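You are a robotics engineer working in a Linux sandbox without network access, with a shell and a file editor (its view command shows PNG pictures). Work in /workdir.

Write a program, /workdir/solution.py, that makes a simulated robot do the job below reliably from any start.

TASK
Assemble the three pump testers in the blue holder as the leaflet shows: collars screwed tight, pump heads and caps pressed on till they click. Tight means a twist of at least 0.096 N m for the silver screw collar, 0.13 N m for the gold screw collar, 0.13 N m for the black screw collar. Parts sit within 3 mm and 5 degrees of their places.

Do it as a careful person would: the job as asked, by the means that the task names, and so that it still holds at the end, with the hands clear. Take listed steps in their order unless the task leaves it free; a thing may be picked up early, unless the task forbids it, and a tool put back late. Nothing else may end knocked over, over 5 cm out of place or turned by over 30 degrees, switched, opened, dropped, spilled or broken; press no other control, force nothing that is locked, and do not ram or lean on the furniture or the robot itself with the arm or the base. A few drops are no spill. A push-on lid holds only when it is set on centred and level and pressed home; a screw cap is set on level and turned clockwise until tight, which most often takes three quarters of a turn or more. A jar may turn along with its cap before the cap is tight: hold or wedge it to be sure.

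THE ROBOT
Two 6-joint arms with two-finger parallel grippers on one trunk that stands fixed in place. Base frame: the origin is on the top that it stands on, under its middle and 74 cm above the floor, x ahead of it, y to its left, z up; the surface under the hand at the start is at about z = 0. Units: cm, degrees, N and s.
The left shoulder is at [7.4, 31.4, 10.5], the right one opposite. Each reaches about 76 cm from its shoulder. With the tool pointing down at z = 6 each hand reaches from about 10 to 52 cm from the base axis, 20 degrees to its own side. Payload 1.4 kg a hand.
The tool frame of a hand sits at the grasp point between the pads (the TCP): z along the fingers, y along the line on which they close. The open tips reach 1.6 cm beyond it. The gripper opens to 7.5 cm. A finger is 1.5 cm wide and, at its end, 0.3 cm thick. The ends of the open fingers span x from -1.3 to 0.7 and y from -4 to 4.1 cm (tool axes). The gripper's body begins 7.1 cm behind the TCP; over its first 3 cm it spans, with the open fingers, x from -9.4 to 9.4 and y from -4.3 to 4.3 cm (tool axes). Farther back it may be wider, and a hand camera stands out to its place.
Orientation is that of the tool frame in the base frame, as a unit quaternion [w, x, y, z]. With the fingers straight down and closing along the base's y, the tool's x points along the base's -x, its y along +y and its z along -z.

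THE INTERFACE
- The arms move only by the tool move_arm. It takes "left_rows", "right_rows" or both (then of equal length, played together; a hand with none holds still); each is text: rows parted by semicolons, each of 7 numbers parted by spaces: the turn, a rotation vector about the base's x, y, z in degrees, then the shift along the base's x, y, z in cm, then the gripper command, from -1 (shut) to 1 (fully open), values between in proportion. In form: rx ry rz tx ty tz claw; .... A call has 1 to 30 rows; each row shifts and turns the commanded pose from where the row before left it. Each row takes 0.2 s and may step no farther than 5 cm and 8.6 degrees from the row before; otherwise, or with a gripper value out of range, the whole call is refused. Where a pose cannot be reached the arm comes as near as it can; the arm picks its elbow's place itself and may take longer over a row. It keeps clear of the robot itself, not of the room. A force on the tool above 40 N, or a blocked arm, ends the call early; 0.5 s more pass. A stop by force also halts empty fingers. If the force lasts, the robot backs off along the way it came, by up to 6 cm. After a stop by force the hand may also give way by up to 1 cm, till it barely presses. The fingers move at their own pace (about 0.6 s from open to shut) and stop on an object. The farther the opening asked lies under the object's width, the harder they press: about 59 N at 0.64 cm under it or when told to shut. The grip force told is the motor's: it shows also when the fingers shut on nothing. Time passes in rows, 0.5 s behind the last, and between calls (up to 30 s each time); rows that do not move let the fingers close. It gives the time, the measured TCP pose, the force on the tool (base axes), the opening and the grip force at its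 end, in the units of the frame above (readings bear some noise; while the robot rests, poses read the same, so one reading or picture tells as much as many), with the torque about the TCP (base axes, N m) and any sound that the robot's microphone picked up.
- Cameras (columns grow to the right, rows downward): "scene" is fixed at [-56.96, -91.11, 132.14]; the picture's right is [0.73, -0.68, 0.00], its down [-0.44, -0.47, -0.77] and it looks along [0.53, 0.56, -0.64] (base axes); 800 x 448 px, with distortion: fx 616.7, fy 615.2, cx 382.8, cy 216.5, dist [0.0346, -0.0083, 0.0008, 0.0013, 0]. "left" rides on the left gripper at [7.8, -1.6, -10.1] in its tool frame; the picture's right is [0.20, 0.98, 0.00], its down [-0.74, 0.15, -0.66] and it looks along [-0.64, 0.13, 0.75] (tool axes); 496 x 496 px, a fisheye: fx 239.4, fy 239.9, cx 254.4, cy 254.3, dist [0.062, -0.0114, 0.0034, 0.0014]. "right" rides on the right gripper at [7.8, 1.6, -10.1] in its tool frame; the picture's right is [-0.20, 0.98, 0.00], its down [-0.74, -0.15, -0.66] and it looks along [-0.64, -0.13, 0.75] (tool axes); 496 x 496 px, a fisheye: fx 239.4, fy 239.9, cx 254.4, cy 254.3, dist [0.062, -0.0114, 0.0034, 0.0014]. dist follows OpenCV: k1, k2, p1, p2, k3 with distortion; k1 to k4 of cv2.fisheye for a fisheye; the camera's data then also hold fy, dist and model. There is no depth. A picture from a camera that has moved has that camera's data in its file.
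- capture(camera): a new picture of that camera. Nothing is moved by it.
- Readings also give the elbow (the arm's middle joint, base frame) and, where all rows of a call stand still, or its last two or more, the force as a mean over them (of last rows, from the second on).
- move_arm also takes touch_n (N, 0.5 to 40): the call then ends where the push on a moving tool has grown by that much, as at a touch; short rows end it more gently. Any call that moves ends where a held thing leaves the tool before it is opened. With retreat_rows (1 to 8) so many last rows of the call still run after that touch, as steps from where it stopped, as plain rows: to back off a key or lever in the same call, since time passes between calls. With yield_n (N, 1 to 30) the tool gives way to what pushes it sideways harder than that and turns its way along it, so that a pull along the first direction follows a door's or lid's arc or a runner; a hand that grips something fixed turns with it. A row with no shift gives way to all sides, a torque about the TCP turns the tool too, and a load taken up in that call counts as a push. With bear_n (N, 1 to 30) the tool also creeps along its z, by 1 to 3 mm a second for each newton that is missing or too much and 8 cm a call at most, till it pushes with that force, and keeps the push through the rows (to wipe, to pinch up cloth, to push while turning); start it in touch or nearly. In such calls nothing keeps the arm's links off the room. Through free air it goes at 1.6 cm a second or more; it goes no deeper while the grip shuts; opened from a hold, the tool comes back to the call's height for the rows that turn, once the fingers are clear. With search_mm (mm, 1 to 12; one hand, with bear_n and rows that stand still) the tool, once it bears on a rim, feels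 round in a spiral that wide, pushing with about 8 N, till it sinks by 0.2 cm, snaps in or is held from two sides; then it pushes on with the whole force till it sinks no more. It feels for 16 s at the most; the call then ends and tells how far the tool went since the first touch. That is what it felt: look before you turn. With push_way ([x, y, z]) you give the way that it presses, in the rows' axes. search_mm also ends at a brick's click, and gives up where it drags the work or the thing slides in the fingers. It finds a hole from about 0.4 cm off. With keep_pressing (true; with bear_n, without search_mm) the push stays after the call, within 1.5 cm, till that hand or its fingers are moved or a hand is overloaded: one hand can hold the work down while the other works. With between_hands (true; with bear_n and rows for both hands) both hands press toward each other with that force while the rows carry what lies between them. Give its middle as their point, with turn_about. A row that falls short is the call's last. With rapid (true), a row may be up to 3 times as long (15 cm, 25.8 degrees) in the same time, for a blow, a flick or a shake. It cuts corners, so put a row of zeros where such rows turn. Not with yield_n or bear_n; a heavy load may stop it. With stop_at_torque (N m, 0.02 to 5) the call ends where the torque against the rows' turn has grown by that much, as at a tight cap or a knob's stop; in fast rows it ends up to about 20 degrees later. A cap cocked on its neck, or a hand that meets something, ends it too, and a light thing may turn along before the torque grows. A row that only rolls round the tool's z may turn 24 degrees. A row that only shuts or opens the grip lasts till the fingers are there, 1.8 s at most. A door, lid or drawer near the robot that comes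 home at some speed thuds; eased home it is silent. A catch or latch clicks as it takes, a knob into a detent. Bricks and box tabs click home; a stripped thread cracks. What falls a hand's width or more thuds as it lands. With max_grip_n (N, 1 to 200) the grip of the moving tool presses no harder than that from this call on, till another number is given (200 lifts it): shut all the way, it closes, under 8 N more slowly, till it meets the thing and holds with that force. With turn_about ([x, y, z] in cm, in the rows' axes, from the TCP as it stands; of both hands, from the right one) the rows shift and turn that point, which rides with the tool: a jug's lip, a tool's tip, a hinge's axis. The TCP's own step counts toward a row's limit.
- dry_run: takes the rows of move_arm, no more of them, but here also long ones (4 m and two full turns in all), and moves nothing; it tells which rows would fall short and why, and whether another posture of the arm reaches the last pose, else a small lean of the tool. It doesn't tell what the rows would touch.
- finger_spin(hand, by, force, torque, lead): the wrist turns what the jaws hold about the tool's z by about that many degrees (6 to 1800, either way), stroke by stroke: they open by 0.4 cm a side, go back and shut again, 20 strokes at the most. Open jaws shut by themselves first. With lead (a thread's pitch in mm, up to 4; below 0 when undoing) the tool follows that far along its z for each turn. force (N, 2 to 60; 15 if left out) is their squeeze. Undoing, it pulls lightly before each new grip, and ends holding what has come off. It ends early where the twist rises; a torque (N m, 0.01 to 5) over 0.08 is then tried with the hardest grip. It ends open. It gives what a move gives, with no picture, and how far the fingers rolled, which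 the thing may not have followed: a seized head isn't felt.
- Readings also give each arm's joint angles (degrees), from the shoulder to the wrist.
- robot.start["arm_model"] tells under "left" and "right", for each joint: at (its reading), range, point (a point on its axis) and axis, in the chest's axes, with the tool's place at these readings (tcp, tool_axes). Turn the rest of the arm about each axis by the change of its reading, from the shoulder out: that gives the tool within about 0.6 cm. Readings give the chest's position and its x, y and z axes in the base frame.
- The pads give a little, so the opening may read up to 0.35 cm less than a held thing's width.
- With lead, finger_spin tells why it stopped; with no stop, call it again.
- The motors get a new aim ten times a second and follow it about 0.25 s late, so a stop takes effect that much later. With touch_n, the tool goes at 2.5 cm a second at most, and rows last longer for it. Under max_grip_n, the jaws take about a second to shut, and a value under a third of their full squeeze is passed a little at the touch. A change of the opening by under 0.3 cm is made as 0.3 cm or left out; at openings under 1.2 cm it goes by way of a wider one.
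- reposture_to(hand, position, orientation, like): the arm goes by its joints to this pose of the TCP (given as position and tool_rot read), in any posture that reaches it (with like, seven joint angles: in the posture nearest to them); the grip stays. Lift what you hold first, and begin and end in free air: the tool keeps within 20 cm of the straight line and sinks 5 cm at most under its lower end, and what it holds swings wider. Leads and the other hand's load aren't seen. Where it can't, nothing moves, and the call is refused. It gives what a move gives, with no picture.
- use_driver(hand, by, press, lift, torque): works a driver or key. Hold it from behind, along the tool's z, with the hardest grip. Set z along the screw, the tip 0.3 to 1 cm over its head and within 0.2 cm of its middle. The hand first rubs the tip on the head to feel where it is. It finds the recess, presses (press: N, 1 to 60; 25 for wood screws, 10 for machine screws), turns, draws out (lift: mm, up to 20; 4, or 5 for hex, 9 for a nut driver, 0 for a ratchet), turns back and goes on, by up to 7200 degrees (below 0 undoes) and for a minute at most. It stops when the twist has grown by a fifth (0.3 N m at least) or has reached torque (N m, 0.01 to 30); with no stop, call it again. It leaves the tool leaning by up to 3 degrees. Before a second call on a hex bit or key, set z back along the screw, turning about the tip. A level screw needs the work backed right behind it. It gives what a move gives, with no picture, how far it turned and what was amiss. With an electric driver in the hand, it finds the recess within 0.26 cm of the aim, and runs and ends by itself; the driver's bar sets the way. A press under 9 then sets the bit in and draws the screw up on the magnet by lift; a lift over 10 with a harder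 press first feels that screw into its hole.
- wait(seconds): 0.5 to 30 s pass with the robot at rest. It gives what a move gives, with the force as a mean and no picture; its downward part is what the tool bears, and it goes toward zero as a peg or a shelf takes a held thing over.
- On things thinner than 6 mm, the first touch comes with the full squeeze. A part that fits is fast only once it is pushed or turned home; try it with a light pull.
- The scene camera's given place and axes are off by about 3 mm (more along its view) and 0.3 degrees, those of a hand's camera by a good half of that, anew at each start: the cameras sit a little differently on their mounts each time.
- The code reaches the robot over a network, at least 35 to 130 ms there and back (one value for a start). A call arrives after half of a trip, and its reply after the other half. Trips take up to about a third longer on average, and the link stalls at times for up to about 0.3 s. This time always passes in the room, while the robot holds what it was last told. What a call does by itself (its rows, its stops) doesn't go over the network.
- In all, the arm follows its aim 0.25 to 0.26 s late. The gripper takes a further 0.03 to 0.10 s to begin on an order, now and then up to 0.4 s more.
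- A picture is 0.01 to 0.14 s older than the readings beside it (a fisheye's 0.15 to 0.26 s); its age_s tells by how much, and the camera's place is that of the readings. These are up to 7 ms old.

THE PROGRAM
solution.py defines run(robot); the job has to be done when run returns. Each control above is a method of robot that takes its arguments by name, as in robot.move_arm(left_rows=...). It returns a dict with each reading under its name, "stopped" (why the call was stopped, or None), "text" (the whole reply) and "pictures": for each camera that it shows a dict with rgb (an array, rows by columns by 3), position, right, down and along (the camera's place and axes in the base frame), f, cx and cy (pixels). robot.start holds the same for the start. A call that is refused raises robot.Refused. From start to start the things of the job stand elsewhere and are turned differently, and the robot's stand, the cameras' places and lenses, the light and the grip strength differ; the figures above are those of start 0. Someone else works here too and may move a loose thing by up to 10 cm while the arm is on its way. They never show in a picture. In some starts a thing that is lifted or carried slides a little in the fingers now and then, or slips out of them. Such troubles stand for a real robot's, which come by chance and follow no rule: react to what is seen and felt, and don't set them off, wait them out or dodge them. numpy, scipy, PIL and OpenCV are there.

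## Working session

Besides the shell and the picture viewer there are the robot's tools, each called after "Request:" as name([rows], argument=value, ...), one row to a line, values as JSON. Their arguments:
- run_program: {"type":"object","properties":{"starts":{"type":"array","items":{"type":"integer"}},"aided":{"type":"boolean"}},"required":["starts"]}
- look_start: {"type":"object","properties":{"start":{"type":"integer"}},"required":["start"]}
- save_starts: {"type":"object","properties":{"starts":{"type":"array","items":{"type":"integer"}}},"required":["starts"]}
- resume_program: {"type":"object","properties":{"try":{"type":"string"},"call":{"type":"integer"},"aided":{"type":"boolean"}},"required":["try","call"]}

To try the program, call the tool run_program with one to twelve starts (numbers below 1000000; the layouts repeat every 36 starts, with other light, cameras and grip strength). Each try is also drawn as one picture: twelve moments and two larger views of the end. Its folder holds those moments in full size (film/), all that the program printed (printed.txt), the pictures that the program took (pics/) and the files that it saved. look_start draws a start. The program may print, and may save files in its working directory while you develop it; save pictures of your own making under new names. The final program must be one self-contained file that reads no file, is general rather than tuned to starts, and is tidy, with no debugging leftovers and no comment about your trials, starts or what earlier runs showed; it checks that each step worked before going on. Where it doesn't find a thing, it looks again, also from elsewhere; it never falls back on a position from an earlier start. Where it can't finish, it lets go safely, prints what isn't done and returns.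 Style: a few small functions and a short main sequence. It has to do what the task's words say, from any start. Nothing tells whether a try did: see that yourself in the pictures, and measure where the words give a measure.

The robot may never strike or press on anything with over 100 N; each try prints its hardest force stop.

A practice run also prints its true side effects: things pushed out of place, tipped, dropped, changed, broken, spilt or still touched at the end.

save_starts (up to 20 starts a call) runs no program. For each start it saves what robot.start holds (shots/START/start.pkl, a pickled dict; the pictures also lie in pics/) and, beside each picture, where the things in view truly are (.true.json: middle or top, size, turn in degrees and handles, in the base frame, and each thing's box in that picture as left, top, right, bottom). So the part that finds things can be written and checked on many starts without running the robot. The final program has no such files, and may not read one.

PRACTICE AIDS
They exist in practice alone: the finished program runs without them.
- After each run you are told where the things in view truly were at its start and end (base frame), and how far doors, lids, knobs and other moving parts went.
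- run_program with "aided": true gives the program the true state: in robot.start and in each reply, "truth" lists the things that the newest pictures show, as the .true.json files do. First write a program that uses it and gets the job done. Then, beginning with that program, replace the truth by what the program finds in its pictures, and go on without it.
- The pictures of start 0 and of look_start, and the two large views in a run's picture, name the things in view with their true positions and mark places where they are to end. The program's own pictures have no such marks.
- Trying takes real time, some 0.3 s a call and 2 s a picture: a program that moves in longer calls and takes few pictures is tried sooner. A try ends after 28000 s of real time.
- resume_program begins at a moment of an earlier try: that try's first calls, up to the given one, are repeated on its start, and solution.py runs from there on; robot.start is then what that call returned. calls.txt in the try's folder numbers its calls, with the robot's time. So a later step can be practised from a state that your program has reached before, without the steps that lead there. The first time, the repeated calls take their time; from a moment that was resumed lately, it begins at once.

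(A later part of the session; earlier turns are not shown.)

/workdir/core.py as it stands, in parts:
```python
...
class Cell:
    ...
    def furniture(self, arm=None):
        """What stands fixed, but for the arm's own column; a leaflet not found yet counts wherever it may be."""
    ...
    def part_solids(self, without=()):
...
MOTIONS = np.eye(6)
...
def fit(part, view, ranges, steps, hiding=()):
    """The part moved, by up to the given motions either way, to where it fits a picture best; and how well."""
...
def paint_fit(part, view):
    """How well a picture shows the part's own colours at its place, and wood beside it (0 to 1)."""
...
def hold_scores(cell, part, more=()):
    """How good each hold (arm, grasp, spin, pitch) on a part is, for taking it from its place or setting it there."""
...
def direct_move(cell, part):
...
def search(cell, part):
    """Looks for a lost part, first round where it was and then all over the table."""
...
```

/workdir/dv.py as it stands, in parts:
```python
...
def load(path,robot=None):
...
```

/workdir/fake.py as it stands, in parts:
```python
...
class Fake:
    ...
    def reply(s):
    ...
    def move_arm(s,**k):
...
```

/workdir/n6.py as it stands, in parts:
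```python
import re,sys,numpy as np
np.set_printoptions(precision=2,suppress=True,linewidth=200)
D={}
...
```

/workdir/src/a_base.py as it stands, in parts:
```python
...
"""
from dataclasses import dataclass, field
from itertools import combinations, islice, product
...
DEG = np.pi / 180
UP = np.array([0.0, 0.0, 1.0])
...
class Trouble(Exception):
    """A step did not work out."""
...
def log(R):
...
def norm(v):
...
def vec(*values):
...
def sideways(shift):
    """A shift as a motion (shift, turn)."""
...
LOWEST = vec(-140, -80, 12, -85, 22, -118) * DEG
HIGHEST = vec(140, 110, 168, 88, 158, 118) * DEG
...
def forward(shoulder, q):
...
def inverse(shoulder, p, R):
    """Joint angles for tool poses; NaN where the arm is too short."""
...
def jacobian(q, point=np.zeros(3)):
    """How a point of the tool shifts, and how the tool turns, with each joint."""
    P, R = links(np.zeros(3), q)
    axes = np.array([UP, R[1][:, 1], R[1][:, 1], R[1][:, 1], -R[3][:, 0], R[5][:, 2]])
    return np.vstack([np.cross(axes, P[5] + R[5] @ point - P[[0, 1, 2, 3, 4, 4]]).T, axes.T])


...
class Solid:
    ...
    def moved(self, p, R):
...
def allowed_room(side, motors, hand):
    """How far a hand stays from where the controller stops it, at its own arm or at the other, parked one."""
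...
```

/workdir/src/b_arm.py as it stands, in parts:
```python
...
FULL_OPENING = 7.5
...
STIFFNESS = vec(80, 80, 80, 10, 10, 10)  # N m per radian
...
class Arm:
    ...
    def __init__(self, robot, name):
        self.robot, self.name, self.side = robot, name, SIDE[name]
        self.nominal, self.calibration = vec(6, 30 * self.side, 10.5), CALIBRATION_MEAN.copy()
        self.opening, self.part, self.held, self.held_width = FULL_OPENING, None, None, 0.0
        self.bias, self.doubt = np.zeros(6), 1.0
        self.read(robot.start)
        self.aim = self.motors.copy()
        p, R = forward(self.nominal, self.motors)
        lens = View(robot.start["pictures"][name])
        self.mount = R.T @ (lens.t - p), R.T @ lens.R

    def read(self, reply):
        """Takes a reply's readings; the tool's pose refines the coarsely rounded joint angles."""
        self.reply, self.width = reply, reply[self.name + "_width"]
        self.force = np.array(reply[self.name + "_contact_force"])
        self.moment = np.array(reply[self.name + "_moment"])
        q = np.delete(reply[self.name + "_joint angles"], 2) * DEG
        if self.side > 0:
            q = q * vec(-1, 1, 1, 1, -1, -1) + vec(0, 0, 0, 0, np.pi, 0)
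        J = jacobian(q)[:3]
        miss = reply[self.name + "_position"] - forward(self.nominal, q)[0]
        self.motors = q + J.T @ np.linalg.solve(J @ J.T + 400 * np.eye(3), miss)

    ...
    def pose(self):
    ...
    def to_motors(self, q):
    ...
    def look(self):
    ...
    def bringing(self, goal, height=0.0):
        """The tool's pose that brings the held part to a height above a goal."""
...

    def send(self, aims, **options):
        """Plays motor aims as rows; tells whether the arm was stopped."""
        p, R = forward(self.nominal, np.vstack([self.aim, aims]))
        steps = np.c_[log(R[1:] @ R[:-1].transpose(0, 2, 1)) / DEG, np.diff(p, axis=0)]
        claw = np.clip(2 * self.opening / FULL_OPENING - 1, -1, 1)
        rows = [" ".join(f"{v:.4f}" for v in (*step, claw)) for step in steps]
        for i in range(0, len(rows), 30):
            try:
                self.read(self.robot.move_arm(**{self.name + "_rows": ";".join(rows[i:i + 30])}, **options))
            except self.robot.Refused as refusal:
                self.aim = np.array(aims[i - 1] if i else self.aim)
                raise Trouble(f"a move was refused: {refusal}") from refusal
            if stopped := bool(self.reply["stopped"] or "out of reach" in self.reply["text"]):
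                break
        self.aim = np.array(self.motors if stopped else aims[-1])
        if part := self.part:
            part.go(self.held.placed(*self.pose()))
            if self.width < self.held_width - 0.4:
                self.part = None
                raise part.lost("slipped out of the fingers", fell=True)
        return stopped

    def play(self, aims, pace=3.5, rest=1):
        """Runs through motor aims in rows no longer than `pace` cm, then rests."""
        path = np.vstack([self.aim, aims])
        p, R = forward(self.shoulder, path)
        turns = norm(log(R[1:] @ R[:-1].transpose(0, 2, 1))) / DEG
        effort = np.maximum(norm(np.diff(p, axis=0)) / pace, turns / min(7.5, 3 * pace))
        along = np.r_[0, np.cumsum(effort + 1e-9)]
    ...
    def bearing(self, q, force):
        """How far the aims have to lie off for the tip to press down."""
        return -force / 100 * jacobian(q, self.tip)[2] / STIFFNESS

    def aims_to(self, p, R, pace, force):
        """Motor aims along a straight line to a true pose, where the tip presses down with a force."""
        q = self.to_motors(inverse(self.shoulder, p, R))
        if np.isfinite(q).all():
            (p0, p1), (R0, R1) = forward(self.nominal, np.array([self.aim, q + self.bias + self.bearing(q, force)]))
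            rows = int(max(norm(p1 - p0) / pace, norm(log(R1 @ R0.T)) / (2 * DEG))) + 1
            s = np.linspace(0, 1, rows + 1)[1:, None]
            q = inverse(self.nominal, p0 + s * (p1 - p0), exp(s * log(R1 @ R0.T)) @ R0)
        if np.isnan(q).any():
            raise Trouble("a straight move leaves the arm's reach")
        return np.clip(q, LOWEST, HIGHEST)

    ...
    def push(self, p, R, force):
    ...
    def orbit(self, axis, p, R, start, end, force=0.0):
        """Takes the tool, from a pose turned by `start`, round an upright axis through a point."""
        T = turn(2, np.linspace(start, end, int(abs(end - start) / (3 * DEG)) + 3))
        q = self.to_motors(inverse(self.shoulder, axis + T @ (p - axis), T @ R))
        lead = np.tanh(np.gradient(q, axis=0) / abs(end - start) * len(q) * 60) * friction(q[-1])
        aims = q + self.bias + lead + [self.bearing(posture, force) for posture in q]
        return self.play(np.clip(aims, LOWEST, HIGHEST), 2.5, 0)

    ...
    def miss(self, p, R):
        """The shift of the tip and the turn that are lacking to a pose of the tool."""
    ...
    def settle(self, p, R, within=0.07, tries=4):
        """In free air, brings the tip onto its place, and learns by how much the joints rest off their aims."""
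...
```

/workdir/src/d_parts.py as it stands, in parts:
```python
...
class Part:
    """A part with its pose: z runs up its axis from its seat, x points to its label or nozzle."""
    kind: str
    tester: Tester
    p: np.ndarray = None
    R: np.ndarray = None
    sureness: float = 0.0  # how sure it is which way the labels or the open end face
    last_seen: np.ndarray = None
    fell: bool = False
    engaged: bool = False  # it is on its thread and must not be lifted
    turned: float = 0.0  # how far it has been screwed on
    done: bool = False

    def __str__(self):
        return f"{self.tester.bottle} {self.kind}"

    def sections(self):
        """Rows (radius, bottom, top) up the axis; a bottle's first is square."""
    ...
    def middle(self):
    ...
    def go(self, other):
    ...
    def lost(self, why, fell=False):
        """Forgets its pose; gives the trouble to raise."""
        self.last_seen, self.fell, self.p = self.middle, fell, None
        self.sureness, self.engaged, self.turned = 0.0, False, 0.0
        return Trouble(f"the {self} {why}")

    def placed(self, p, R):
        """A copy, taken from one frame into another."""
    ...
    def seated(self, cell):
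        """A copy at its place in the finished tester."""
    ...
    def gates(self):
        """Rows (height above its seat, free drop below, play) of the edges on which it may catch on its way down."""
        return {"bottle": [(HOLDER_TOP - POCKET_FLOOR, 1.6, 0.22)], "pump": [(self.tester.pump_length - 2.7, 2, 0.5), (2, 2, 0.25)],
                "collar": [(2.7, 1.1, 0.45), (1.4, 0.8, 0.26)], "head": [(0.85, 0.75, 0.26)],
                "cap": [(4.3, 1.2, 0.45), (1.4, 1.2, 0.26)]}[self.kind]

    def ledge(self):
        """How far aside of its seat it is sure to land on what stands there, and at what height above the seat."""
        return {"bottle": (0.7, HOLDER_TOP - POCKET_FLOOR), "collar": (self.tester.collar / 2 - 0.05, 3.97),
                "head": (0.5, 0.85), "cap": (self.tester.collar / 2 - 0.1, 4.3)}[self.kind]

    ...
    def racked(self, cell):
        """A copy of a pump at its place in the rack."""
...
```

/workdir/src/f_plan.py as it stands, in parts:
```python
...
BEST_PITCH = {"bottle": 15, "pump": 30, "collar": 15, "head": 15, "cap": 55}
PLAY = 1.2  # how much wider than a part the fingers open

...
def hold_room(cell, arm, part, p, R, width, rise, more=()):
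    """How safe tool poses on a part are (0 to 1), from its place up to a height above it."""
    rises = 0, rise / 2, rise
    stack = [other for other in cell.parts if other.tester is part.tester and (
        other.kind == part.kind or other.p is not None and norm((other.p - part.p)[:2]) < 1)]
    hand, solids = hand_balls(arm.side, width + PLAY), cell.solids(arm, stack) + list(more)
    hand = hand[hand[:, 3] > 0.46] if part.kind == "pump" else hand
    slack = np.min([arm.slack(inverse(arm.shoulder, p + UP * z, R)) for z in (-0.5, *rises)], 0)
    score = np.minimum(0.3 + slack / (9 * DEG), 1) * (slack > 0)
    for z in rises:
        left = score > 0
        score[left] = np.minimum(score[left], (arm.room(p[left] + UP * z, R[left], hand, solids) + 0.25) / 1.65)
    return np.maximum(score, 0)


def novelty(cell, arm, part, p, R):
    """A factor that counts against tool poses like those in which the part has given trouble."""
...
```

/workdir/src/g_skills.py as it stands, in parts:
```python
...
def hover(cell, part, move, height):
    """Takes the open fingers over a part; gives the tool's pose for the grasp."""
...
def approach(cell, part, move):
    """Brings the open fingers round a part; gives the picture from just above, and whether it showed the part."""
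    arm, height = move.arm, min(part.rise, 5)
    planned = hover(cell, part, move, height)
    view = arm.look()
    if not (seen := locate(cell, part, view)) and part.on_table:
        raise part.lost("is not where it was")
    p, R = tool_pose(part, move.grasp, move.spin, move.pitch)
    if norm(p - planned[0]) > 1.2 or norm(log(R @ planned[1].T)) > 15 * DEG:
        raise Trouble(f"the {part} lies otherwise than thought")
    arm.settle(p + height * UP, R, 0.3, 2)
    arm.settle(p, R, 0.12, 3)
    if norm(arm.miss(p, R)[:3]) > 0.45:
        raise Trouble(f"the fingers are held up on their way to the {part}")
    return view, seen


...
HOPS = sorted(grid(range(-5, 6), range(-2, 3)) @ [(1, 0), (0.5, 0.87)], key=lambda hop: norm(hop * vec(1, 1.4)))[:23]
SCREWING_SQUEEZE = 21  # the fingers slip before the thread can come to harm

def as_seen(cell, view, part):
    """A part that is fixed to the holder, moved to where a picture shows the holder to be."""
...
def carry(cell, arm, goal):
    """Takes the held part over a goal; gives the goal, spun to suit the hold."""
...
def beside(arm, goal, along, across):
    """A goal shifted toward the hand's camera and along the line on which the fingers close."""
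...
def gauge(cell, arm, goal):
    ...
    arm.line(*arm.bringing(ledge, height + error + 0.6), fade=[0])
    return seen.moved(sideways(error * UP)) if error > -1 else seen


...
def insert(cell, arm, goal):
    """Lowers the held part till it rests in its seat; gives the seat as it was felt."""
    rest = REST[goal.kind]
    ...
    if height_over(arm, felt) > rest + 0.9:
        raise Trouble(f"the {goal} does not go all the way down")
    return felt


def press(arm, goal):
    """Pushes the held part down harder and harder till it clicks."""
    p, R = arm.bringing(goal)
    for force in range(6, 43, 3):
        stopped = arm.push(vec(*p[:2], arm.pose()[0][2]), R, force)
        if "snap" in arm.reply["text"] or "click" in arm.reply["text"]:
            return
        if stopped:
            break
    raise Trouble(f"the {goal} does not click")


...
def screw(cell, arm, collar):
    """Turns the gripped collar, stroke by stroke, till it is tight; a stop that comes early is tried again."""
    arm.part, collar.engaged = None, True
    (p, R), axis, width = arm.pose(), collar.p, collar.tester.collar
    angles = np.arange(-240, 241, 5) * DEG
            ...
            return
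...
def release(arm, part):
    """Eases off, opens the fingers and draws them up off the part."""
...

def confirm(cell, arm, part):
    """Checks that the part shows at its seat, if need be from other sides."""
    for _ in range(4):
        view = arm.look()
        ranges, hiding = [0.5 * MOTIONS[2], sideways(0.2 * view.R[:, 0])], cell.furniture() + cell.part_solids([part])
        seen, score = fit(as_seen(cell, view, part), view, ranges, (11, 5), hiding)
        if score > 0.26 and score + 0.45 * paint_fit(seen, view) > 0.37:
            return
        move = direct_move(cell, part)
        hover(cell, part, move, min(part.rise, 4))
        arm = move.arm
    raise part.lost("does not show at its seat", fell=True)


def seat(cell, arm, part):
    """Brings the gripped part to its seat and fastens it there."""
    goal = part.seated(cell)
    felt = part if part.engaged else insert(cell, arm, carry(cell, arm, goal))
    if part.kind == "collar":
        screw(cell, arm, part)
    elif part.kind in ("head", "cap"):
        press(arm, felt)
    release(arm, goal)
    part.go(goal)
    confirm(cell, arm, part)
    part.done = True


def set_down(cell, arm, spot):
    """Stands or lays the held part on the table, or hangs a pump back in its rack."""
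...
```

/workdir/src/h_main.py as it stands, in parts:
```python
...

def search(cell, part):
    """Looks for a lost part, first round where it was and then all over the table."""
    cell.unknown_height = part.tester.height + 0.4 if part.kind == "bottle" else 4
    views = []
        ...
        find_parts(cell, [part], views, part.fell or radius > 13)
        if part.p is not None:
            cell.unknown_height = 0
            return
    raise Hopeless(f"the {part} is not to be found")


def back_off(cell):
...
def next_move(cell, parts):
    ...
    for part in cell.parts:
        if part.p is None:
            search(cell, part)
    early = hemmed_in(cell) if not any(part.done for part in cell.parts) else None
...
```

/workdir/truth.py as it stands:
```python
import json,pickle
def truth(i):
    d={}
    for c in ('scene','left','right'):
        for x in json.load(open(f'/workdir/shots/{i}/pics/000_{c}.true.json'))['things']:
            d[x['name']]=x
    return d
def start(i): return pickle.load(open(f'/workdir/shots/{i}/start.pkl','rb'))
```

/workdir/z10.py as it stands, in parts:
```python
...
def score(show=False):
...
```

```bash
cd /workdir && cp -r src src_old6 && python - <<'EOF'
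import re
def sub(path, old, new):
    s=open(path).read(); assert s.count(old)==1,(path,old,s.count(old)); open(path,'w').write(s.replace(old,new))

sub('src/a_base.py','''from dataclasses import''','''import re
from dataclasses import''')
sub('src/a_base.py','''    axes = np.array([UP, R[1][:, 1], R[1][:, 1], R[1][:, 1], -R[3][:, 0], R[5][:, 2]])
    return np.vstack([np.cross(axes, P[5] + R[5] @ point - P[[0, 1, 2, 3, 4, 4]]).T, axes.T])
''','''    axes = np.array([R[0][..., 2], *[R[1][..., 1]] * 3, -R[3][..., 0], R[5][..., 2]])
    shifts = np.cross(axes, P[5] + R[5] @ point - P[[0, 1, 2, 3, 4, 4]])
    return np.moveaxis(np.concatenate([shifts, axes], -1), 0, -1)
''')

sub('src/b_arm.py','''        self.bias, self.doubt = np.zeros(6), 1.0
''','''        self.bias, self.doubt, self.clicked = np.zeros(6), 1.0, False
''')
sub('src/b_arm.py','''        self.force = np.array(reply[self.name + "_contact_force"])
''','''        self.clicked |= bool(re.search(r"heard:.*(snap|click)", reply["text"]))
        self.force = np.array(reply[self.name + "_contact_force"])
''')
sub('src/b_arm.py','''        """Plays motor aims as rows; tells whether the arm was stopped."""
        p, R = forward(self.nominal, np.vstack([self.aim, aims]))
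        steps = np.c_[log(R[1:] @ R[:-1].transpose(0, 2, 1)) / DEG, np.diff(p, axis=0)]
        claw = np.clip(2 * self.opening / FULL_OPENING - 1, -1, 1)
        rows = [" ".join(f"{v:.4f}" for v in (*step, claw)) for step in steps]
        for i in range(0, len(rows), 30):
            try:
                self.read(self.robot.move_arm(**{self.name + "_rows": ";".join(rows[i:i + 30])}, **options))
            except self.robot.Refused as refusal:
                self.aim = np.array(aims[i - 1] if i else self.aim)
                raise Trouble(f"a move was refused: {refusal}") from refusal
            if stopped := bool(self.reply["stopped"] or "out of reach" in self.reply["text"]):
                break
        self.aim = np.array(self.motors if stopped else aims[-1])
        if part := self.part:
            part.go(self.held.placed(*self.pose()))
            if self.width < self.held_width - 0.4:
                self.part = None
                raise part.lost("slipped out of the fingers", fell=True)
        return stopped
''','''        """Plays motor aims as rows; tells whether the arm was stopped."""
        stopped = any(self.call(aims[i:i + 30], options) for i in range(0, len(aims), 30))
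        if part := self.part:
            part.go(self.held.placed(*self.pose()))
            if self.width < self.held_width - 0.4:
                self.part = None
                raise part.lost("slipped out of the fingers", fell=True)
        return stopped

    def call(self, aims, options):
        """Makes one call of rows, and keeps track of where it leaves the motors' aim."""
        path = np.vstack([self.aim, aims])
        p, R = forward(self.nominal, path)
        steps = np.c_[log(R[1:] @ R[:-1].transpose(0, 2, 1)) / DEG, np.diff(p, axis=0)]
        claw = np.clip(2 * self.opening / FULL_OPENING - 1, -1, 1)
        rows = ";".join(" ".join(f"{v:.4f}" for v in (*step, claw)) for step in steps)
        try:
            self.read(self.robot.move_arm(**{self.name + "_rows": rows}, **options))
        except self.robot.Refused as refusal:
            raise Trouble(f"a move was refused: {refusal}") from refusal
        self.aim = self.motors.copy() if self.reply["stopped"] else path[-1]
        if short := re.search(r"out of reach.*row (\\d+):.*by ([\\d.]+) cm and ([\\d.]+) deg", self.reply["text"]):
            k, shift, angle = int(short[1]), float(short[2]), float(short[3])
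            lack = (shift + 0.2 * angle) / (norm(steps[k - 1, 3:]) + 0.2 * norm(steps[k - 1, :3]) + 1e-9)
            self.aim = path[k] + min(lack, 1) * (path[k - 1] - path[k])
        return bool(short or self.reply["stopped"])
''')
sub('src/b_arm.py','jacobian(q, self.tip)[2] / STIFFNESS','jacobian(q, self.tip)[..., 2, :] / STIFFNESS')
sub('src/b_arm.py','[self.bearing(posture, force) for posture in q]','self.bearing(q, force)')
sub('src/b_arm.py','''    def send(self, aims''','''    def strength(self, q, force, hand):
        """How safely (0 to 1) the aims can go as far beyond postures as it takes to press down with a force."""
        aims = self.to_motors(q) + self.bearing(q, force)
        slack = np.minimum(aims - LOWEST, HIGHEST - aims).min(-1)
        return np.clip(0.5 + allowed_room(self.side, aims, hand) / 2, 0.15, 1) * np.clip(1 + slack / (15 * DEG), 0.3, 1)

    def send(self, aims''')

sub('src/f_plan.py','''PLAY = 1.2''','''SNAP_FORCE = {"head": 33, "cap": 24}  # about the most that it takes to press them home
PLAY = 1.2''')
sub('src/f_plan.py','''    return np.maximum(score, 0)


def novelty''','''    if part.kind in SNAP_FORCE and not part.on_table and (left := score > 0).any():
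        score[left] *= arm.strength(inverse(arm.shoulder, p[left], R[left]), SNAP_FORCE[part.kind], hand)
    return np.maximum(score, 0)


def novelty''')

sub('src/d_parts.py','"head": [(0.85, 0.75, 0.26)]','"head": [(0.8, 0.7, 0.26)]')
sub('src/d_parts.py','''self.tester.collar / 2 - 0.05, 3.97),
                "head": (0.5, 0.85),''','''self.tester.collar / 2 - 0.05, 3.93),
                "head": (0.5, 0.8),''')
sub('src/d_parts.py','# it is on its thread and must not be lifted','# it is on its thread or half pressed on, and must not be lifted')

sub('src/g_skills.py','''    arm.settle(p, R, 0.12, 3)
    if norm(arm.miss(p, R)[:3]) > 0.45:''','''    arm.settle(p, R, 0.12, 5)
    if norm(arm.miss(p, R)[:3]) > 0.5:''')
sub('src/g_skills.py','''    return seen.moved(sideways(error * UP)) if error > -1 else seen
''','''    error *= error > -1
    return beside(arm, seen.moved(sideways(error * UP)), np.clip(SLANT[goal.kind] * error, -0.5, 0.5) - 0.1, 0)
''')
sub('src/g_skills.py','''SCREWING_SQUEEZE =''','''SLANT = {"bottle": 1.0, "collar": 0.8, "head": 0.45, "cap": 1.0}  # of the line of sight, along which the camera errs
SCREWING_SQUEEZE =''')
sub('src/g_skills.py','''    """Lowers the held part till it rests in its seat; gives the seat as it was felt."""''','''    """Lowers the held part till it rests in its seat."""''')
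sub('src/g_skills.py','''does not go all the way down")
    return felt
''','''does not go all the way down")
''')
sub('src/g_skills.py','''def press(arm, goal):
    """Pushes the held part down harder and harder till it clicks."""
    p, R = arm.bringing(goal)
    for force in range(6, 43, 3):
        stopped = arm.push(vec(*p[:2], arm.pose()[0][2]), R, force)
        if "snap" in arm.reply["text"] or "click" in arm.reply["text"]:
            return
        if stopped:
            break
    raise Trouble(f"the {goal} does not click")
''','''def press(arm, part):
    """Pushes the gripped part down harder and harder till it clicks."""
    p, R = arm.pose()
    for force in range(6, 46, 3):
        if arm.clicked or arm.push(vec(*p[:2], arm.pose()[0][2]), R, force):
            break
    if not arm.clicked:
        raise Trouble(f"the {part} does not click")
''')
sub('src/g_skills.py','''    arm.part, collar.engaged = None, True
''','')
sub('src/g_skills.py','''    goal = part.seated(cell)
    felt = part if part.engaged else insert(cell, arm, carry(cell, arm, goal))
    if part.kind == "collar":
        screw(cell, arm, part)
    elif part.kind in ("head", "cap"):
        press(arm, felt)
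''','''    goal, arm.clicked = part.seated(cell), False
    if not part.engaged:
        insert(cell, arm, carry(cell, arm, goal))
    arm.part, part.engaged = None, True
    if part.kind == "collar":
        screw(cell, arm, part)
    elif part.kind in SNAP_FORCE:
        press(arm, part)
''')
EOF
grep -n "heard" runs/030_start62/trace.txt | head -3; python - <<'EOF'
import pickle
L=pickle.load(open('/workdir/runs/030_start62/log.pkl','rb'))
print(L[719]['r']['text']); print({k:v for k,v in L[719]['r'].items() if k not in('text','truth')})
print(L[1039]['r']['text'])
EOF
```

```text
715:[720 1238]   !! heard: snap | stopped: None
762:[762 1301]   !! heard: snap | stopped: None
850:[848 1460]   !! heard: snap | stopped: None
clock: 1237.7
left_position: [31.06, 17.77, 13.81]
left_tool_rot: [0.134, 0.637, 0.754, -0.09]
left_contact_force: [-0.7, -1.1, 14.1]
left_moment: [0.1, 0.06, 0.08]
left_width: 1.52
left_finger_force: 54.6
left_joint angles: [24.9, -4.4, 0.0, 105.0, 67.0, 76.0, -53.9]
left_elbow: [6.0, 29.99, 36.78]
right_position: [18.33, -47.22, 21.54]
right_tool_rot: [0.351, 0.433, 0.811, -0.176]
right_contact_force: [0.4, -0.1, -0.2]
right_moment: [-0.01, -0.01, 0.0]
right_width: 7.5
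right_finger_force: 0.0
right_joint angles: [-54.8, -42.1, 0.0, 119.4, 56.5, 89.9, 1.5]
right_elbow: [-3.0, -17.2, 30.1]
left joints allow a turn about the tool's z of: [60.0, -180.0]
chest position: [-0.01, 0.0, 10.49]
chest axes: [[1.0, 0.0, 0.0002], [0.0, 1.0, 0.0001], [-0.0002, -0.0001, 1.0]]
heard: snap
{'stopped': None, 'clock': 1237.7, 'left_position': [31.06, 17.77, 13.81], 'left_tool_rot': [0.134, 0.637, 0.754, -0.09], 'left_contact_force': [-0.7, -1.1, 14.1], 'left_moment': [0.1, 0.06, 0.08], 'left_width': 1.52, 'left_finger_force': 54.6, 'left_joint angles': [24.9, -4.4, 0.0, 105.0, 67.0, 76.0, -53.9], 'left_elbow': [6.0, 29.99, 36.78], 'right_position': [18.33, -47.22, 21.54], 'right_tool_rot': [0.351, 0.433, 0.811, -0.176], 'right_contact_force': [0.4, -0.1, -0.2], 'right_moment': [-0.01, -0.01, 0.0], 'right_width': 7.5, 'right_finger_force': 0.0, 'right_joint angles': [-54.8, -42.1, 0.0, 119.4, 56.5, 89.9, 1.5], 'right_elbow': [-3.0, -17.2, 30.1], "left joints allow a turn about the tool's z of": [60.0, -180.0], 'chest position': [-0.01, 0.0, 10.49], 'chest axes': [[1.0, 0.0, 0.0002], [0.0, 1.0, 0.0001], [-0.0002, -0.0001, 1.0]], 'heard': 'snap'}
clock: 1859.5
left_position: [30.33, 27.58, 12.87]
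left_tool_rot: [0.461, 0.276, 0.831, -0.143]
left_contact_force: [2.0, 0.2, 12.7]
left_moment: [-0.07, 0.04, 0.03]
left_width: 2.75
left_finger_force: 31.6
left_joint angles: [-16.2, -40.2, 0.0, 143.8, 32.0, 48.4, -35.3]
left_elbow: [-8.4, 25.79, 30.7]
left hand out of reach, approached as far as the arm can: row 1 (row 1: the arm would meet the robot's body; short by 0.6 cm and 1.0 degrees)
right_position: [18.24, -46.97, 21.44]
right_tool_rot: [0.356, 0.434, 0.808, -0.178]
right_contact_force: [-0.5, -1.5, 0.7]
right_moment: [0.02, 0.0, -0.01]
right_width: 4.25
right_finger_force: 0.0
right_joint angles: [-54.2, -43.4, 0.0, 120.3, 56.2, 90.5, 2.0]
right_elbow: [-3.39, -16.91, 29.71]
left joints allow a turn about the tool's z of: [80.0, 0.0]
chest position: [-0.01, 0.0, 10.49]
chest axes: [[1.0, 0.0, 0.0001], [0.0, 1.0, 0.0001], [-0.0001, -0.0001, 1.0]]
```

```bash
cd /workdir && python - <<'EOF'
def sub(path, old, new):
    s=open(path).read(); assert s.count(old)==1,(path,old,s.count(old)); open(path,'w').write(s.replace(old,new))
sub('src/b_arm.py','''bool(re.search(r"heard:.*(snap|click)", reply["text"]))''','''bool(re.search("snap|click", str(reply.get("heard"))))''')
sub('src/g_skills.py','''def confirm(cell, arm, part):
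    """Checks that the part shows at its seat, if need be from other sides."""
    for _ in range(4):
        view = arm.look()
        ranges, hiding = [0.5 * MOTIONS[2], sideways(0.2 * view.R[:, 0])], cell.furniture() + cell.part_solids([part])
        seen, score = fit(as_seen(cell, view, part), view, ranges, (11, 5), hiding)
        if score > 0.26 and score + 0.45 * paint_fit(seen, view) > 0.37:
            return
        move = direct_move(cell, part)
        hover(cell, part, move, min(part.rise, 4))
        arm = move.arm
    raise part.lost("does not show at its seat", fell=True)
''','''def shows(cell, part, arm=None, tries=4):
    """Whether a part shows at its place in the holder or the rack, if need be from other sides."""
    for k in range(tries):
        if k or arm is None:
            move = direct_move(cell, part)
            hover(cell, part, move, min(part.rise, 4))
            arm = move.arm
        view = arm.look()
        ranges, hiding = [0.6 * MOTIONS[2], sideways(0.2 * view.R[:, 0])], cell.furniture() + cell.part_solids([part])
        seen, score = fit(as_seen(cell, view, part), view, ranges, (13, 5), hiding)
        if score > 0.26 and score + 0.45 * paint_fit(seen, view) > 0.37:
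            return True
    return False
''')
sub('src/g_skills.py','''    release(arm, goal)
    part.go(goal)
    confirm(cell, arm, part)
    part.done = True
''','''    part.go(goal)
    part.done = True
    release(arm, part)
    if not shows(cell, part, arm):
        raise part.lost("does not show at its seat", fell=True)
''')
sub('src/d_parts.py','''        self.sureness, self.engaged, self.turned = 0.0, False, 0.0
''','''        self.sureness, self.engaged, self.turned, self.done = 0.0, False, 0.0, False
''')
sub('src/h_main.py','''def search(cell, part):
    """Looks for a lost part, first round where it was and then all over the table."""
''','''def fell_home(cell, part):
    """Whether a part that slipped out over its seat, or over the rack, has dropped in there."""
    seat, was = part.seated(cell), part.last_seen
    for home in [seat] + [part.racked(cell)] * (part.kind == "pump"):
        if part.fell and norm((was - home.p)[:2]) < 2 and abs(was[2] - home.middle[2]) > 0.001:
            part.go(home)
            if shows(cell, part, tries=2):
                part.engaged = home is seat
                return True
            part.p = None
    return False


def search(cell, part):
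    """Looks for a lost part, first round where it was and then all over the table."""
''')
sub('src/h_main.py','''        if part.p is not None:
            cell.unknown_height = 0
            return
    raise''','''        if part.p is not None:
            height, cell.unknown_height = cell.unknown_height, 0
            if hold_scores(cell, part).max() > 0:
                return
            part.p, cell.unknown_height = None, height
    raise''')
sub('src/h_main.py','''        if part.p is None:
            search(cell, part)''','''        if part.p is None and not fell_home(cell, part):
            search(cell, part)''')
EOF
sh build.sh; cat m1.py; cat dev_solution.py
```

```text
import sys,time
from core import *
import core,aid,dv,os
from fake import Fake
from truth import truth
np.set_printoptions(precision=1,suppress=True,linewidth=200)
for i in map(int,sys.argv[1:]):
    r=Fake(i); cell=Cell(r); T=truth(i); T.update(dv.load(f'cells/{i}.pkl')[1] if os.path.exists(f'cells/{i}.pkl') else {}); h=aid.true_holder(T); cell.holder=vec(h[0],h[1],0); aid.fill(cell,T); cell.unknown_height=0
    if any(p.p is None for p in cell.parts): print(i,'missing',[str(p) for p in cell.parts if p.p is None]); cell.parts=[p for p in cell.parts if p.p is not None]
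    out=[] if cell.leaflet is not None else ['no leaflet']; t=time.time()
    for n in range(30):
        left=[p for p in cell.parts if not p.done]
        if not left: break
        try:
            early=hemmed_in(cell) if not any(p.done for p in cell.parts) else None
            part,m=early or choose(cell,[p for p in left if p.kind==left[0].kind])
        except Trouble as e: out.append(f'FAIL {e} {left[0].middle}'); left[0].done=True; continue
        if m.goal.on_table or m.score<0.5: out.append(f'{part}{" E" if early else ""} {m.arm.name} {m.score:.2f} at {part.middle}'+(f' -> {m.goal.middle}' if m.goal.on_table else ''))
        part.go(m.goal); part.done=not m.goal.on_table
    print(i,f'{time.time()-t:.0f}s',*out,sep='\n    ',flush=True)
import sys;sys.path.insert(0,'/workdir')
import core,tr
run=tr.guard(core.run)
```

```bash
cd /workdir && (python m1.py 26 1 31 6 > o1.txt 2>&1 &  python m1.py 16 0 10 19 > o2.txt 2>&1; wait); cat o1.txt o2.txt
```

```text
26
    72s
    serum head left 0.44 at [11.4 23.7  0.8]
    foundation cap left 0.60 at [20.3 20.6  1.6] -> [24.5 47.5  1.6]
    serum cap left 0.49 at [19.5 30.7  1.4] -> [17.5 61.7  1.4]
1
    49s
    serum bottle right 0.60 at [ 39.6 -30.7   4.1] -> [ 21.7 -13.    4.1]
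    serum cap left 0.60 at [14.8 50.4  1.4] -> [ 20.6 -10.7   1.4]
31
    31s
    cleanser head left 0.11 at [12.9 26.7  0.8]
6
    72s
    foundation bottle left 0.31 at [ 15.7 -29.5   4.6] -> [16.6 50.5  4.6]
    serum cap left 0.52 at [16.6  0.3  1.4] -> [ 19.4 -10.1   1.4]
    cleanser cap left 0.17 at [33.   7.8  1.7] -> [ 24.7 -10.8   1.7]
16 missing ['cleanser pump']
16
    55s
    cleanser cap E left 0.15 at [37.3 10.4  1.7] -> [18.9 36.6  1.7]
    foundation cap right 0.60 at [14.7  6.4  1.6] -> [ 25.1 -25.3   1.6]
0
    50s
    foundation cap E left 0.20 at [37.5 29.1  1.6] -> [18.4  0.7  1.6]
    cleanser cap left 0.39 at [38.  17.4  1.7] -> [17.8 16.9  1.7]
10
    58s
    serum cap left 0.59 at [18.5 36.5  1.4] -> [18.2 44.1  1.4]
    cleanser cap right 0.27 at [24.   6.2  1.7] -> [ 32.1 -23.7   1.7]
19
    16s
```

Request:
run_program(starts=[67,42,52,72,46,62], aided=true)

```text
start 67: the program ran to its end; ended at 1559 s after 929 calls; force stops 1, the hardest at 40 N; side effects: pt pump cleanser is still touched; picture: runs/031_start67/film.png
truly, at the start (base frame, cm): serum tester bottle middle [16.8, -20.3, 4.1], turned -163.0 degrees; short dip tube pump middle [38.0, 43.0, 8.5], turned -90.0 degrees; foundation tester bottle middle [15.4, 5.1, 4.6], turned -149.0 degrees; medium dip tube pump middle [38.0, 55.0, 8.0], turned -90.0 degrees; cleanser tester bottle middle [26.5, -0.4, 5.3], turned 115.0 degrees; long dip tube pump middle [38.0, 49.0, 7.3], turned -90.0 degrees; silver screw collar middle [34.3, -8.3, 0.9], turned -130.0 degrees; silver pump head middle [17.8, 32.5, 0.8], turned 70.0 degrees; silver rimmed cap middle [17.3, 16.5, 1.4], turned -56.0 degrees; gold screw collar middle [6.6, -7.1, 0.9], turned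 -112.0 degrees; gold pump head middle [36.2, 66.7, 0.8], turned 57.0 degrees; gold rimmed cap middle [22.7, 38.0, 1.6], turned -87.0 degrees; black screw collar middle [35.3, -2.9, 0.9], turned -85.0 degrees; black pump head middle [12.9, 26.7, 0.8], turned -108.0 degrees; black rimmed cap middle [23.9, 9.6, 1.8], turned 166.0 degrees; carton leaflet middle [50.6, 41.0, 13.3], turned 90.0 degrees
truly, at the end (base frame, cm): serum tester bottle middle [31.6, 26.5, 4.7], turned -92.0 degrees; short dip tube pump middle [31.6, 26.4, 6.5], turned -146.0 degrees; foundation tester bottle middle [31.6, 18.0, 5.2], turned -92.0 degrees; medium dip tube pump middle [31.7, 18.0, 6.9], turned 177.0 degrees; cleanser tester bottle middle [31.7, 9.6, 5.9], turned 89.0 degrees; long dip tube pump middle [31.7, 9.6, 7.7], turned -168.0 degrees; silver screw collar middle [31.6, 26.5, 8.4], turned -79.0 degrees; silver pump head middle [31.6, 26.4, 11.4], turned 47.0 degrees; silver rimmed cap middle [17.3, 16.5, 1.4], turned -56.0 degrees; gold screw collar middle [31.6, 18.0, 9.4], turned 162.0 degrees; gold pump head middle [31.7, 18.0, 12.4], turned -25.0 degrees; gold rimmed cap middle [22.7, 38.0, 1.6], turned -87.0 degrees; black screw collar middle [31.7, 9.6, 10.8], turned -102.0 degrees; black pump head middle [23.2, 17.7, 0.9], turned 171.0 degrees; black rimmed cap middle [23.2, 6.7, 1.8], turned -104.0 degrees; tester leaflet middle [53.4, -5.0, 13.3], turned -90.0 degrees
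truly, parts that move: brown shipping carton back top flap turns from 90 (shut) to 0 (open) degrees: 0 at the start, 0 to 0 on the way, 0 at the end; brown shipping carton left top flap turns from 90 (shut) to 0 (open) degrees: 0 at the start, 0 to 0 on the way, 0 at the end
[373 622] Trying again: the fingers are held up on their way to the serum collar.
[869 1431] Trying again: the cleanser head does not click.
[882 1458] Trying again: the fingers are held up on their way to the cleanser head.
[894 1482] Trying again: the fingers are held up on their way to the cleanser head.
[906 1508] Trying again: the fingers are held up on their way to the cleanser head.
[918 1533] Trying again: the fingers are held up on their way to the cleanser head.
[929 1559] Trying again: the cleanser head is gone.
[929 1559] DEV ABORT
[929 1559] fbo2 cbo0 sbo0 spu0 fpu0 cpu0 cco0 sco0 fco0 fhe2 she0 cpu 89

start 42: the program ran to its end; ended at 1308 s after 784 calls; force stops 0; side effects: pt head serum is still touched; picture: runs/031_start42/film.png
truly, at the start (base frame, cm): serum tester bottle middle [26.8, -8.1, 4.1], turned -91.0 degrees; short dip tube pump middle [33.0, 38.0, 8.5], turned -90.0 degrees; foundation tester bottle middle [15.7, -29.5, 4.6], turned 4.0 degrees; medium dip tube pump middle [33.0, 50.0, 8.0], turned -90.0 degrees; cleanser tester bottle middle [17.4, -11.5, 5.3], turned -152.0 degrees; long dip tube pump middle [33.0, 44.0, 7.3], turned -90.0 degrees; silver screw collar middle [23.7, -16.8, 0.9], turned 126.0 degrees; silver pump head middle [33.0, 18.7, 0.8], turned -5.0 degrees; silver rimmed cap middle [16.6, 0.3, 1.4], turned -160.0 degrees; gold screw collar middle [12.0, 16.2, 0.9], turned -86.0 degrees; gold pump head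 middle [18.4, 15.3, 0.8], turned 51.0 degrees; gold rimmed cap middle [25.4, 56.3, 1.6], turned -172.0 degrees; black screw collar middle [34.6, -0.9, 0.9], turned 162.0 degrees; black pump head middle [13.2, 24.9, 0.8], turned 177.0 degrees; black rimmed cap middle [33.0, 7.8, 1.8], turned -114.0 degrees; tester leaflet middle [49.3, -13.3, 13.3], turned -91.0 degrees
truly, at the end (base frame, cm): serum tester bottle middle [26.6, 21.5, 4.7], turned -93.0 degrees; short dip tube pump middle [26.6, 21.5, 6.5], turned -135.0 degrees; foundation tester bottle middle [26.6, 13.0, 5.2], turned 89.0 degrees; cleanser tester bottle middle [26.6, 4.5, 5.9], turned -92.0 degrees; long dip tube pump middle [26.6, 4.5, 7.6], turned -174.0 degrees; silver screw collar middle [26.6, 21.5, 8.4], turned 158.0 degrees; silver pump head middle [26.6, 21.4, 16.0], turned -57.0 degrees; silver rimmed cap middle [16.6, 0.3, 1.4], turned -160.0 degrees; gold screw collar middle [26.6, 13.0, 9.4], turned -74.0 degrees; gold pump head middle [26.6, 13.0, 12.4], turned 59.0 degrees; gold rimmed cap middle [25.4, 56.3, 1.6], turned -172.0 degrees; black screw collar middle [26.6, 4.5, 10.8], turned 153.0 degrees; black pump head middle [13.2, 24.9, 0.8], turned 177.0 degrees; black rimmed cap middle [33.0, 7.8, 1.8], turned -114.0 degrees; carton leaflet middle [45.6, 36.0, 13.3], turned 90.0 degrees; brown shipping carton back top flap middle [65.1, 19.5, 1.1], turned to 0.0 degrees (shut 90.0, open 0.0)
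truly, parts that move: brown shipping carton left top flap turns from 90 (shut) to 0 (open) degrees: 0 at the start, 0 to 0 on the way, 0 at the end; brown shipping carton back top flap turns from 90 (shut) to 0 (open) degrees: 0 at the start, 0 to 0 on the way, 0 at the end
[182 336] Trying again: a straight move leaves the arm's reach.
[766 1292] Trying again: the serum head does not stay still in the fingers.
[770 1296] Trying again: no room to put the serum head down as it is held.
[774 1300] Trying again: no room to put the serum head down as it is held.
[778 1303] Trying again: no room to put the serum head down as it is held.
[781 1306] Trying again: no room to put the serum head down as it is held.
[784 1308] Trying again: no room to put the serum head down as it is held.
[784 1308] DEV ABORT
[784 1308] sbo0 cbo0 fbo2 spu0 fpu0 cpu0 sco0 fco0 cco0 fhe2 cpu 98

start 52: the program ran to its end; ended at 2117 s after 1223 calls; force stops 0; side effects: none; picture: runs/031_start52/film.png
truly, at the start (base frame, cm): serum tester bottle middle [35.6, -19.6, 4.1], turned 179.0 degrees; short dip tube pump middle [38.0, 33.0, 8.5], turned -90.0 degrees; foundation tester bottle middle [36.2, -11.8, 4.6], turned 146.0 degrees; medium dip tube pump middle [38.0, 45.0, 8.0], turned -90.0 degrees; cleanser tester bottle middle [26.9, -35.9, 5.3], turned 127.0 degrees; long dip tube pump middle [38.0, 39.0, 7.3], turned -90.0 degrees; silver screw collar middle [16.9, -1.4, 0.9], turned 164.0 degrees; silver pump head middle [21.4, 44.6, 0.8], turned -108.0 degrees; silver rimmed cap middle [18.8, 19.7, 1.4], turned -168.0 degrees; gold screw collar middle [28.1, -26.6, 0.9], turned 149.0 degrees; gold pump head middle [26.2, 57.2, 0.8], turned 64.0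 degrees; gold rimmed cap middle [14.7, 6.4, 1.6], turned -168.0 degrees; black screw collar middle [28.4, -16.3, 0.9], turned -4.0 degrees; black pump head middle [20.1, 8.0, 0.8], turned -163.0 degrees; black rimmed cap middle [37.3, 10.4, 1.8], turned 97.0 degrees; tester leaflet middle [53.0, -14.7, 13.3], turned -88.0 degrees
truly, at the end (base frame, cm): serum tester bottle middle [31.6, 16.4, 4.7], turned 90.0 degrees; short dip tube pump middle [31.7, 16.4, 6.5], turned -129.0 degrees; foundation tester bottle middle [31.6, 8.0, 5.2], turned -90.0 degrees; medium dip tube pump middle [31.6, 8.0, 6.9], turned -174.0 degrees; cleanser tester bottle middle [31.6, -0.4, 5.9], turned 90.0 degrees; long dip tube pump middle [31.7, -0.4, 7.6], turned 178.0 degrees; silver screw collar middle [31.6, 16.4, 8.4], turned 180.0 degrees; silver pump head middle [31.7, 16.4, 11.4], turned -172.0 degrees; silver rimmed cap middle [31.6, 16.4, 10.4], turned 119.0 degrees; gold screw collar middle [31.6, 8.0, 9.4], turned 177.0 degrees; gold pump head middle [31.6, 8.0, 12.4], turned -25.0 degrees; gold rimmed cap middle [31.6, 8.0, 11.4], turned -157.0 degrees; black screw collar middle [31.6, -0.4, 10.8], turned 58.0 degrees; black pump head middle [31.7, -0.4, 13.8], turned -155.0 degrees; black rimmed cap middle [31.6, -0.4, 12.8], turned -98.0 degrees; carton leaflet middle [50.6, 31.0, 13.3], turned 90.0 degrees
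truly, parts that move: brown shipping carton back top flap turns from 90 (shut) to 0 (open) degrees: 0 at the start, 0 to 0 on the way, 0 at the end
[620 1069] Trying again: the cleanser collar does not go in.
[1042 1756] Trying again: the cleanser cap does not click.
[1151 1983] Trying again: the fingers are held up on their way to the foundation cap.
[1223 2117] All three testers are assembled.
[1223 2117] fbo0 cbo6 sbo0 spu0 fpu0 cpu0 sco5 cco0 fco2 she0 fhe2 che0 cca0 sca0 fca4 cpu 122

start 72: the program ran to its end; ended at 1902 s after 1132 calls; force stops 0; side effects: none; picture: runs/031_start72/film.png
truly, at the start (base frame, cm): serum tester bottle middle [17.2, -17.8, 4.1], turned -126.0 degrees; short dip tube pump middle [38.0, 43.0, 8.5], turned -90.0 degrees; foundation tester bottle middle [7.9, 9.1, 4.6], turned -122.0 degrees; medium dip tube pump middle [38.0, 55.0, 8.0], turned -90.0 degrees; cleanser tester bottle middle [20.6, 11.1, 5.3], turned -100.0 degrees; long dip tube pump middle [38.0, 49.0, 7.3], turned -90.0 degrees; silver screw collar middle [38.8, 7.8, 0.9], turned -180.0 degrees; silver pump head middle [16.7, 20.6, 0.8], turned 100.0 degrees; silver rimmed cap middle [22.1, 54.2, 1.4], turned 144.0 degrees; gold screw collar middle [39.2, -12.5, 0.9], turned -171.0 degrees; gold pump head middle [15.1, 15.8, 0.8], turned 45.0 degrees; gold rimmed cap middle [37.5, 29.1, 1.6], turned -85.0 degrees; black screw collar middle [26.8, -7.7, 0.9], turned 69.0 degrees; black pump head middle [13.0, 45.3, 0.8], turned -45.0 degrees; black rimmed cap middle [38.0, 17.4, 1.8], turned -8.0 degrees; tester leaflet middle [54.1, -11.0, 13.3], turned -88.0 degrees
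truly, at the end (base frame, cm): serum tester bottle middle [31.6, 26.5, 4.7], turned -90.0 degrees; foundation tester bottle middle [31.6, 18.0, 5.2], turned -90.0 degrees; medium dip tube pump middle [31.6, 18.0, 6.9], turned -162.0 degrees; cleanser tester bottle middle [31.6, 9.5, 5.9], turned -91.0 degrees; long dip tube pump middle [31.6, 9.5, 7.6], turned -164.0 degrees; silver screw collar middle [31.6, 26.5, 8.4], turned -152.0 degrees; silver pump head middle [31.6, 26.4, 11.4], turned 129.0 degrees; silver rimmed cap middle [31.6, 26.5, 10.4], turned 128.0 degrees; gold screw collar middle [31.6, 18.0, 9.4], turned -169.0 degrees; gold pump head middle [31.6, 18.0, 12.4], turned 70.0 degrees; gold rimmed cap middle [31.6, 18.0, 11.4], turned -125.0 degrees; black screw collar middle [31.6, 9.5, 10.8], turned 77.0 degrees; black pump head middle [31.6, 9.5, 13.8], turned -141.0 degrees; black rimmed cap middle [31.6, 9.5, 12.8], turned 90.0 degrees; carton leaflet middle [50.6, 41.0, 13.3], turned 90.0 degrees
[1060 1773] Trying again: the foundation cap does not click.
[1132 1902] All three testers are assembled.
[1132 1902] fbo1 cbo2 sbo0 spu0 fpu0 cpu0 sco0 cco2 fco2 she0 fhe0 che0 sca0 fca0 cca0 cpu 120

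start 46: the program ran to its end; ended at 2077 s after 1187 calls; force stops 1, the hardest at 41 N; side effects: pt collar foundation is still touched; picture: runs/031_start46/film.png
truly, at the start (base frame, cm): serum tester bottle middle [24.1, -26.4, 4.1], turned -158.0 degrees; short dip tube pump middle [38.0, 33.0, 8.5], turned -90.0 degrees; foundation tester bottle middle [9.6, -9.5, 4.6], turned 66.0 degrees; medium dip tube pump middle [38.0, 45.0, 8.0], turned -90.0 degrees; cleanser tester bottle middle [32.4, -36.8, 5.3], turned 13.0 degrees; long dip tube pump middle [38.0, 39.0, 7.3], turned -90.0 degrees; silver screw collar middle [17.6, 2.5, 0.9], turned -120.0 degrees; silver pump head middle [16.4, 15.8, 0.8], turned 91.0 degrees; silver rimmed cap middle [18.5, 36.5, 1.4], turned -140.0 degrees; gold screw collar middle [32.9, -16.0, 0.9], turned 7.0 degrees; gold pump head middle [12.5, 22.6, 0.8], turned -165.0 degrees; gold rimmed cap middle [9.2, 3.5, 1.6], turned 76.0 degrees; black screw collar middle [19.1, -3.2, 0.9], turned -174.0 degrees; black pump head middle [29.6, 42.7, 0.8], turned -31.0 degrees; black rimmed cap middle [24.0, 6.2, 1.8], turned 70.0 degrees; tester leaflet middle [54.7, -14.1, 13.3], turned -88.0 degrees
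truly, at the end (base frame, cm): serum tester bottle middle [31.6, 16.5, 4.7], turned -92.0 degrees; short dip tube pump middle [31.6, 16.6, 6.5], turned -134.0 degrees; foundation tester bottle middle [31.6, 8.0, 5.2], turned 90.0 degrees; medium dip tube pump middle [31.6, 7.9, 6.9], turned -174.0 degrees; cleanser tester bottle middle [31.6, -0.5, 5.9], turned 88.0 degrees; long dip tube pump middle [31.5, -0.5, 7.6], turned -160.0 degrees; silver screw collar middle [31.6, 16.5, 8.4], turned -105.0 degrees; silver pump head middle [31.6, 16.6, 11.4], turned 113.0 degrees; silver rimmed cap middle [18.5, 36.5, 1.4], turned -140.0 degrees; gold screw collar middle [31.6, 8.0, 9.4], turned 35.0 degrees; gold pump head middle [39.1, 1.3, 0.8], turned -4.0 degrees; gold rimmed cap middle [9.2, 3.5, 1.6], turned 76.0 degrees; black screw collar middle [31.6, -0.5, 10.8], turned 124.0 degrees; black pump head middle [31.5, -0.5, 13.8], turned -167.0 degrees; black rimmed cap middle [24.0, 6.2, 1.8], turned 70.0 degrees; carton leaflet middle [50.6, 31.0, 13.3], turned 90.0 degrees
truly, parts that move: brown shipping carton back top flap turns from 90 (shut) to 0 (open) degrees: 0 at the start, 0 to 0 on the way, 0 at the end
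[526 912] Trying again: the cleanser collar is not where it was.
[687 1207] Trying again: the cleanser collar does not go in.
[754 1320] Trying again: the fingers do not hold the cleanser collar.
[1150 1997] Trying again: the foundation head does not click.
[1163 2025] Trying again: the fingers are held up on their way to the foundation head.
[1175 2051] Trying again: the fingers are held up on their way to the foundation head.
[1187 2077] Trying again: the fingers are held up on their way to the foundation head.
[1187 2077] DEV ABORT
[1187 2077] fbo0 cbo0 sbo12 spu0 fpu0 cpu0 sco2 cco0 fco0 she0 che2 cpu 84

start 62: the program ran to its end; ended at 1921 s after 1096 calls; force stops 2, the hardest at 40 N; side effects: pt head cleanser is still touched; picture: runs/031_start62/film.png
truly, at the start (base frame, cm): serum tester bottle middle [23.3, -3.5, 4.1], turned -11.0 degrees; short dip tube pump middle [38.0, 43.0, 8.5], turned -90.0 degrees; foundation tester bottle middle [12.6, -8.6, 4.6], turned 76.0 degrees; medium dip tube pump middle [38.0, 55.0, 8.0], turned -90.0 degrees; cleanser tester bottle middle [36.5, -4.7, 5.3], turned -144.0 degrees; long dip tube pump middle [38.0, 49.0, 7.3], turned -90.0 degrees; silver screw collar middle [34.7, -15.7, 0.9], turned -122.0 degrees; silver pump head middle [11.4, 23.7, 0.8], turned 169.0 degrees; silver rimmed cap middle [19.5, 30.7, 1.4], turned -161.0 degrees; gold screw collar middle [15.7, 11.4, 0.9], turned 78.0 degrees; gold pump head middle [15.3, 46.4, 0.8], turned 96.0 degrees; gold rimmed cap middle [20.3, 20.6, 1.6], turned 40.0 degrees; black screw collar middle [17.7, -18.1, 0.9], turned -41.0 degrees; black pump head middle [23.0, 40.8, 0.8], turned -46.0 degrees; black rimmed cap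 middle [27.8, -20.2, 1.8], turned 173.0 degrees; tester leaflet middle [51.7, -2.8, 13.3], turned -90.0 degrees
truly, at the end (base frame, cm): serum tester bottle middle [31.7, 26.5, 4.7], turned 90.0 degrees; short dip tube pump middle [31.6, 26.5, 6.5], turned -134.0 degrees; foundation tester bottle middle [31.6, 18.0, 5.2], turned 88.0 degrees; medium dip tube pump middle [31.6, 18.0, 6.9], turned -171.0 degrees; cleanser tester bottle middle [31.6, 9.5, 5.9], turned -90.0 degrees; long dip tube pump middle [31.6, 9.5, 7.6], turned -173.0 degrees; silver screw collar middle [31.7, 26.5, 8.4], turned -94.0 degrees; silver pump head middle [11.4, 23.7, 0.8], turned 169.0 degrees; silver rimmed cap middle [19.5, 30.7, 1.4], turned -161.0 degrees; gold screw collar middle [31.6, 18.0, 9.4], turned 104.0 degrees; gold pump head middle [31.6, 18.0, 12.4], turned 14.0 degrees; gold rimmed cap middle [20.3, 20.6, 1.6], turned 40.0 degrees; black screw collar middle [31.6, 9.5, 10.8], turned -11.0 degrees; black pump head middle [29.2, 12.0, 10.9], turned -109.0 degrees; black rimmed cap middle [27.8, -20.2, 1.8], turned 173.0 degrees; tester leaflet middle [51.7, -2.8, 13.3], turned -90.0 degrees
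truly, parts that move: brown shipping carton left top flap turns from 90 (shut) to 0 (open) degrees: 0 at the start, 0 to 0 on the way, 0 at the end; brown shipping carton left wall turns from 90 (shut) to 0 (open) degrees: 2 at the start, 2 to 2 on the way, 2 at the end; brown shipping carton back top flap turns from 90 (shut) to 0 (open) degrees: 0 at the start, 0 to 0 on the way, 0 at the end
[874 1523] Trying again: the cleanser head does not go in.
[932 1611] Trying again: the cleanser head does not click.
[945 1638] Trying again: the fingers are held up on their way to the cleanser head.
[957 1666] Trying again: the fingers are held up on their way to the cleanser head.
[966 1689] Trying again: the cleanser head is gone.
[1003 1746] Trying again: the cleanser head is not where it was.
[1096 1921] Trying again: the cleanser head does not click.
[1096 1921] DEV ABORT
[1096 1921] sbo0 fbo2 cbo3 spu0 fpu0 cpu0 fco0 cco2 sco0 fhe0 cpu 117
```

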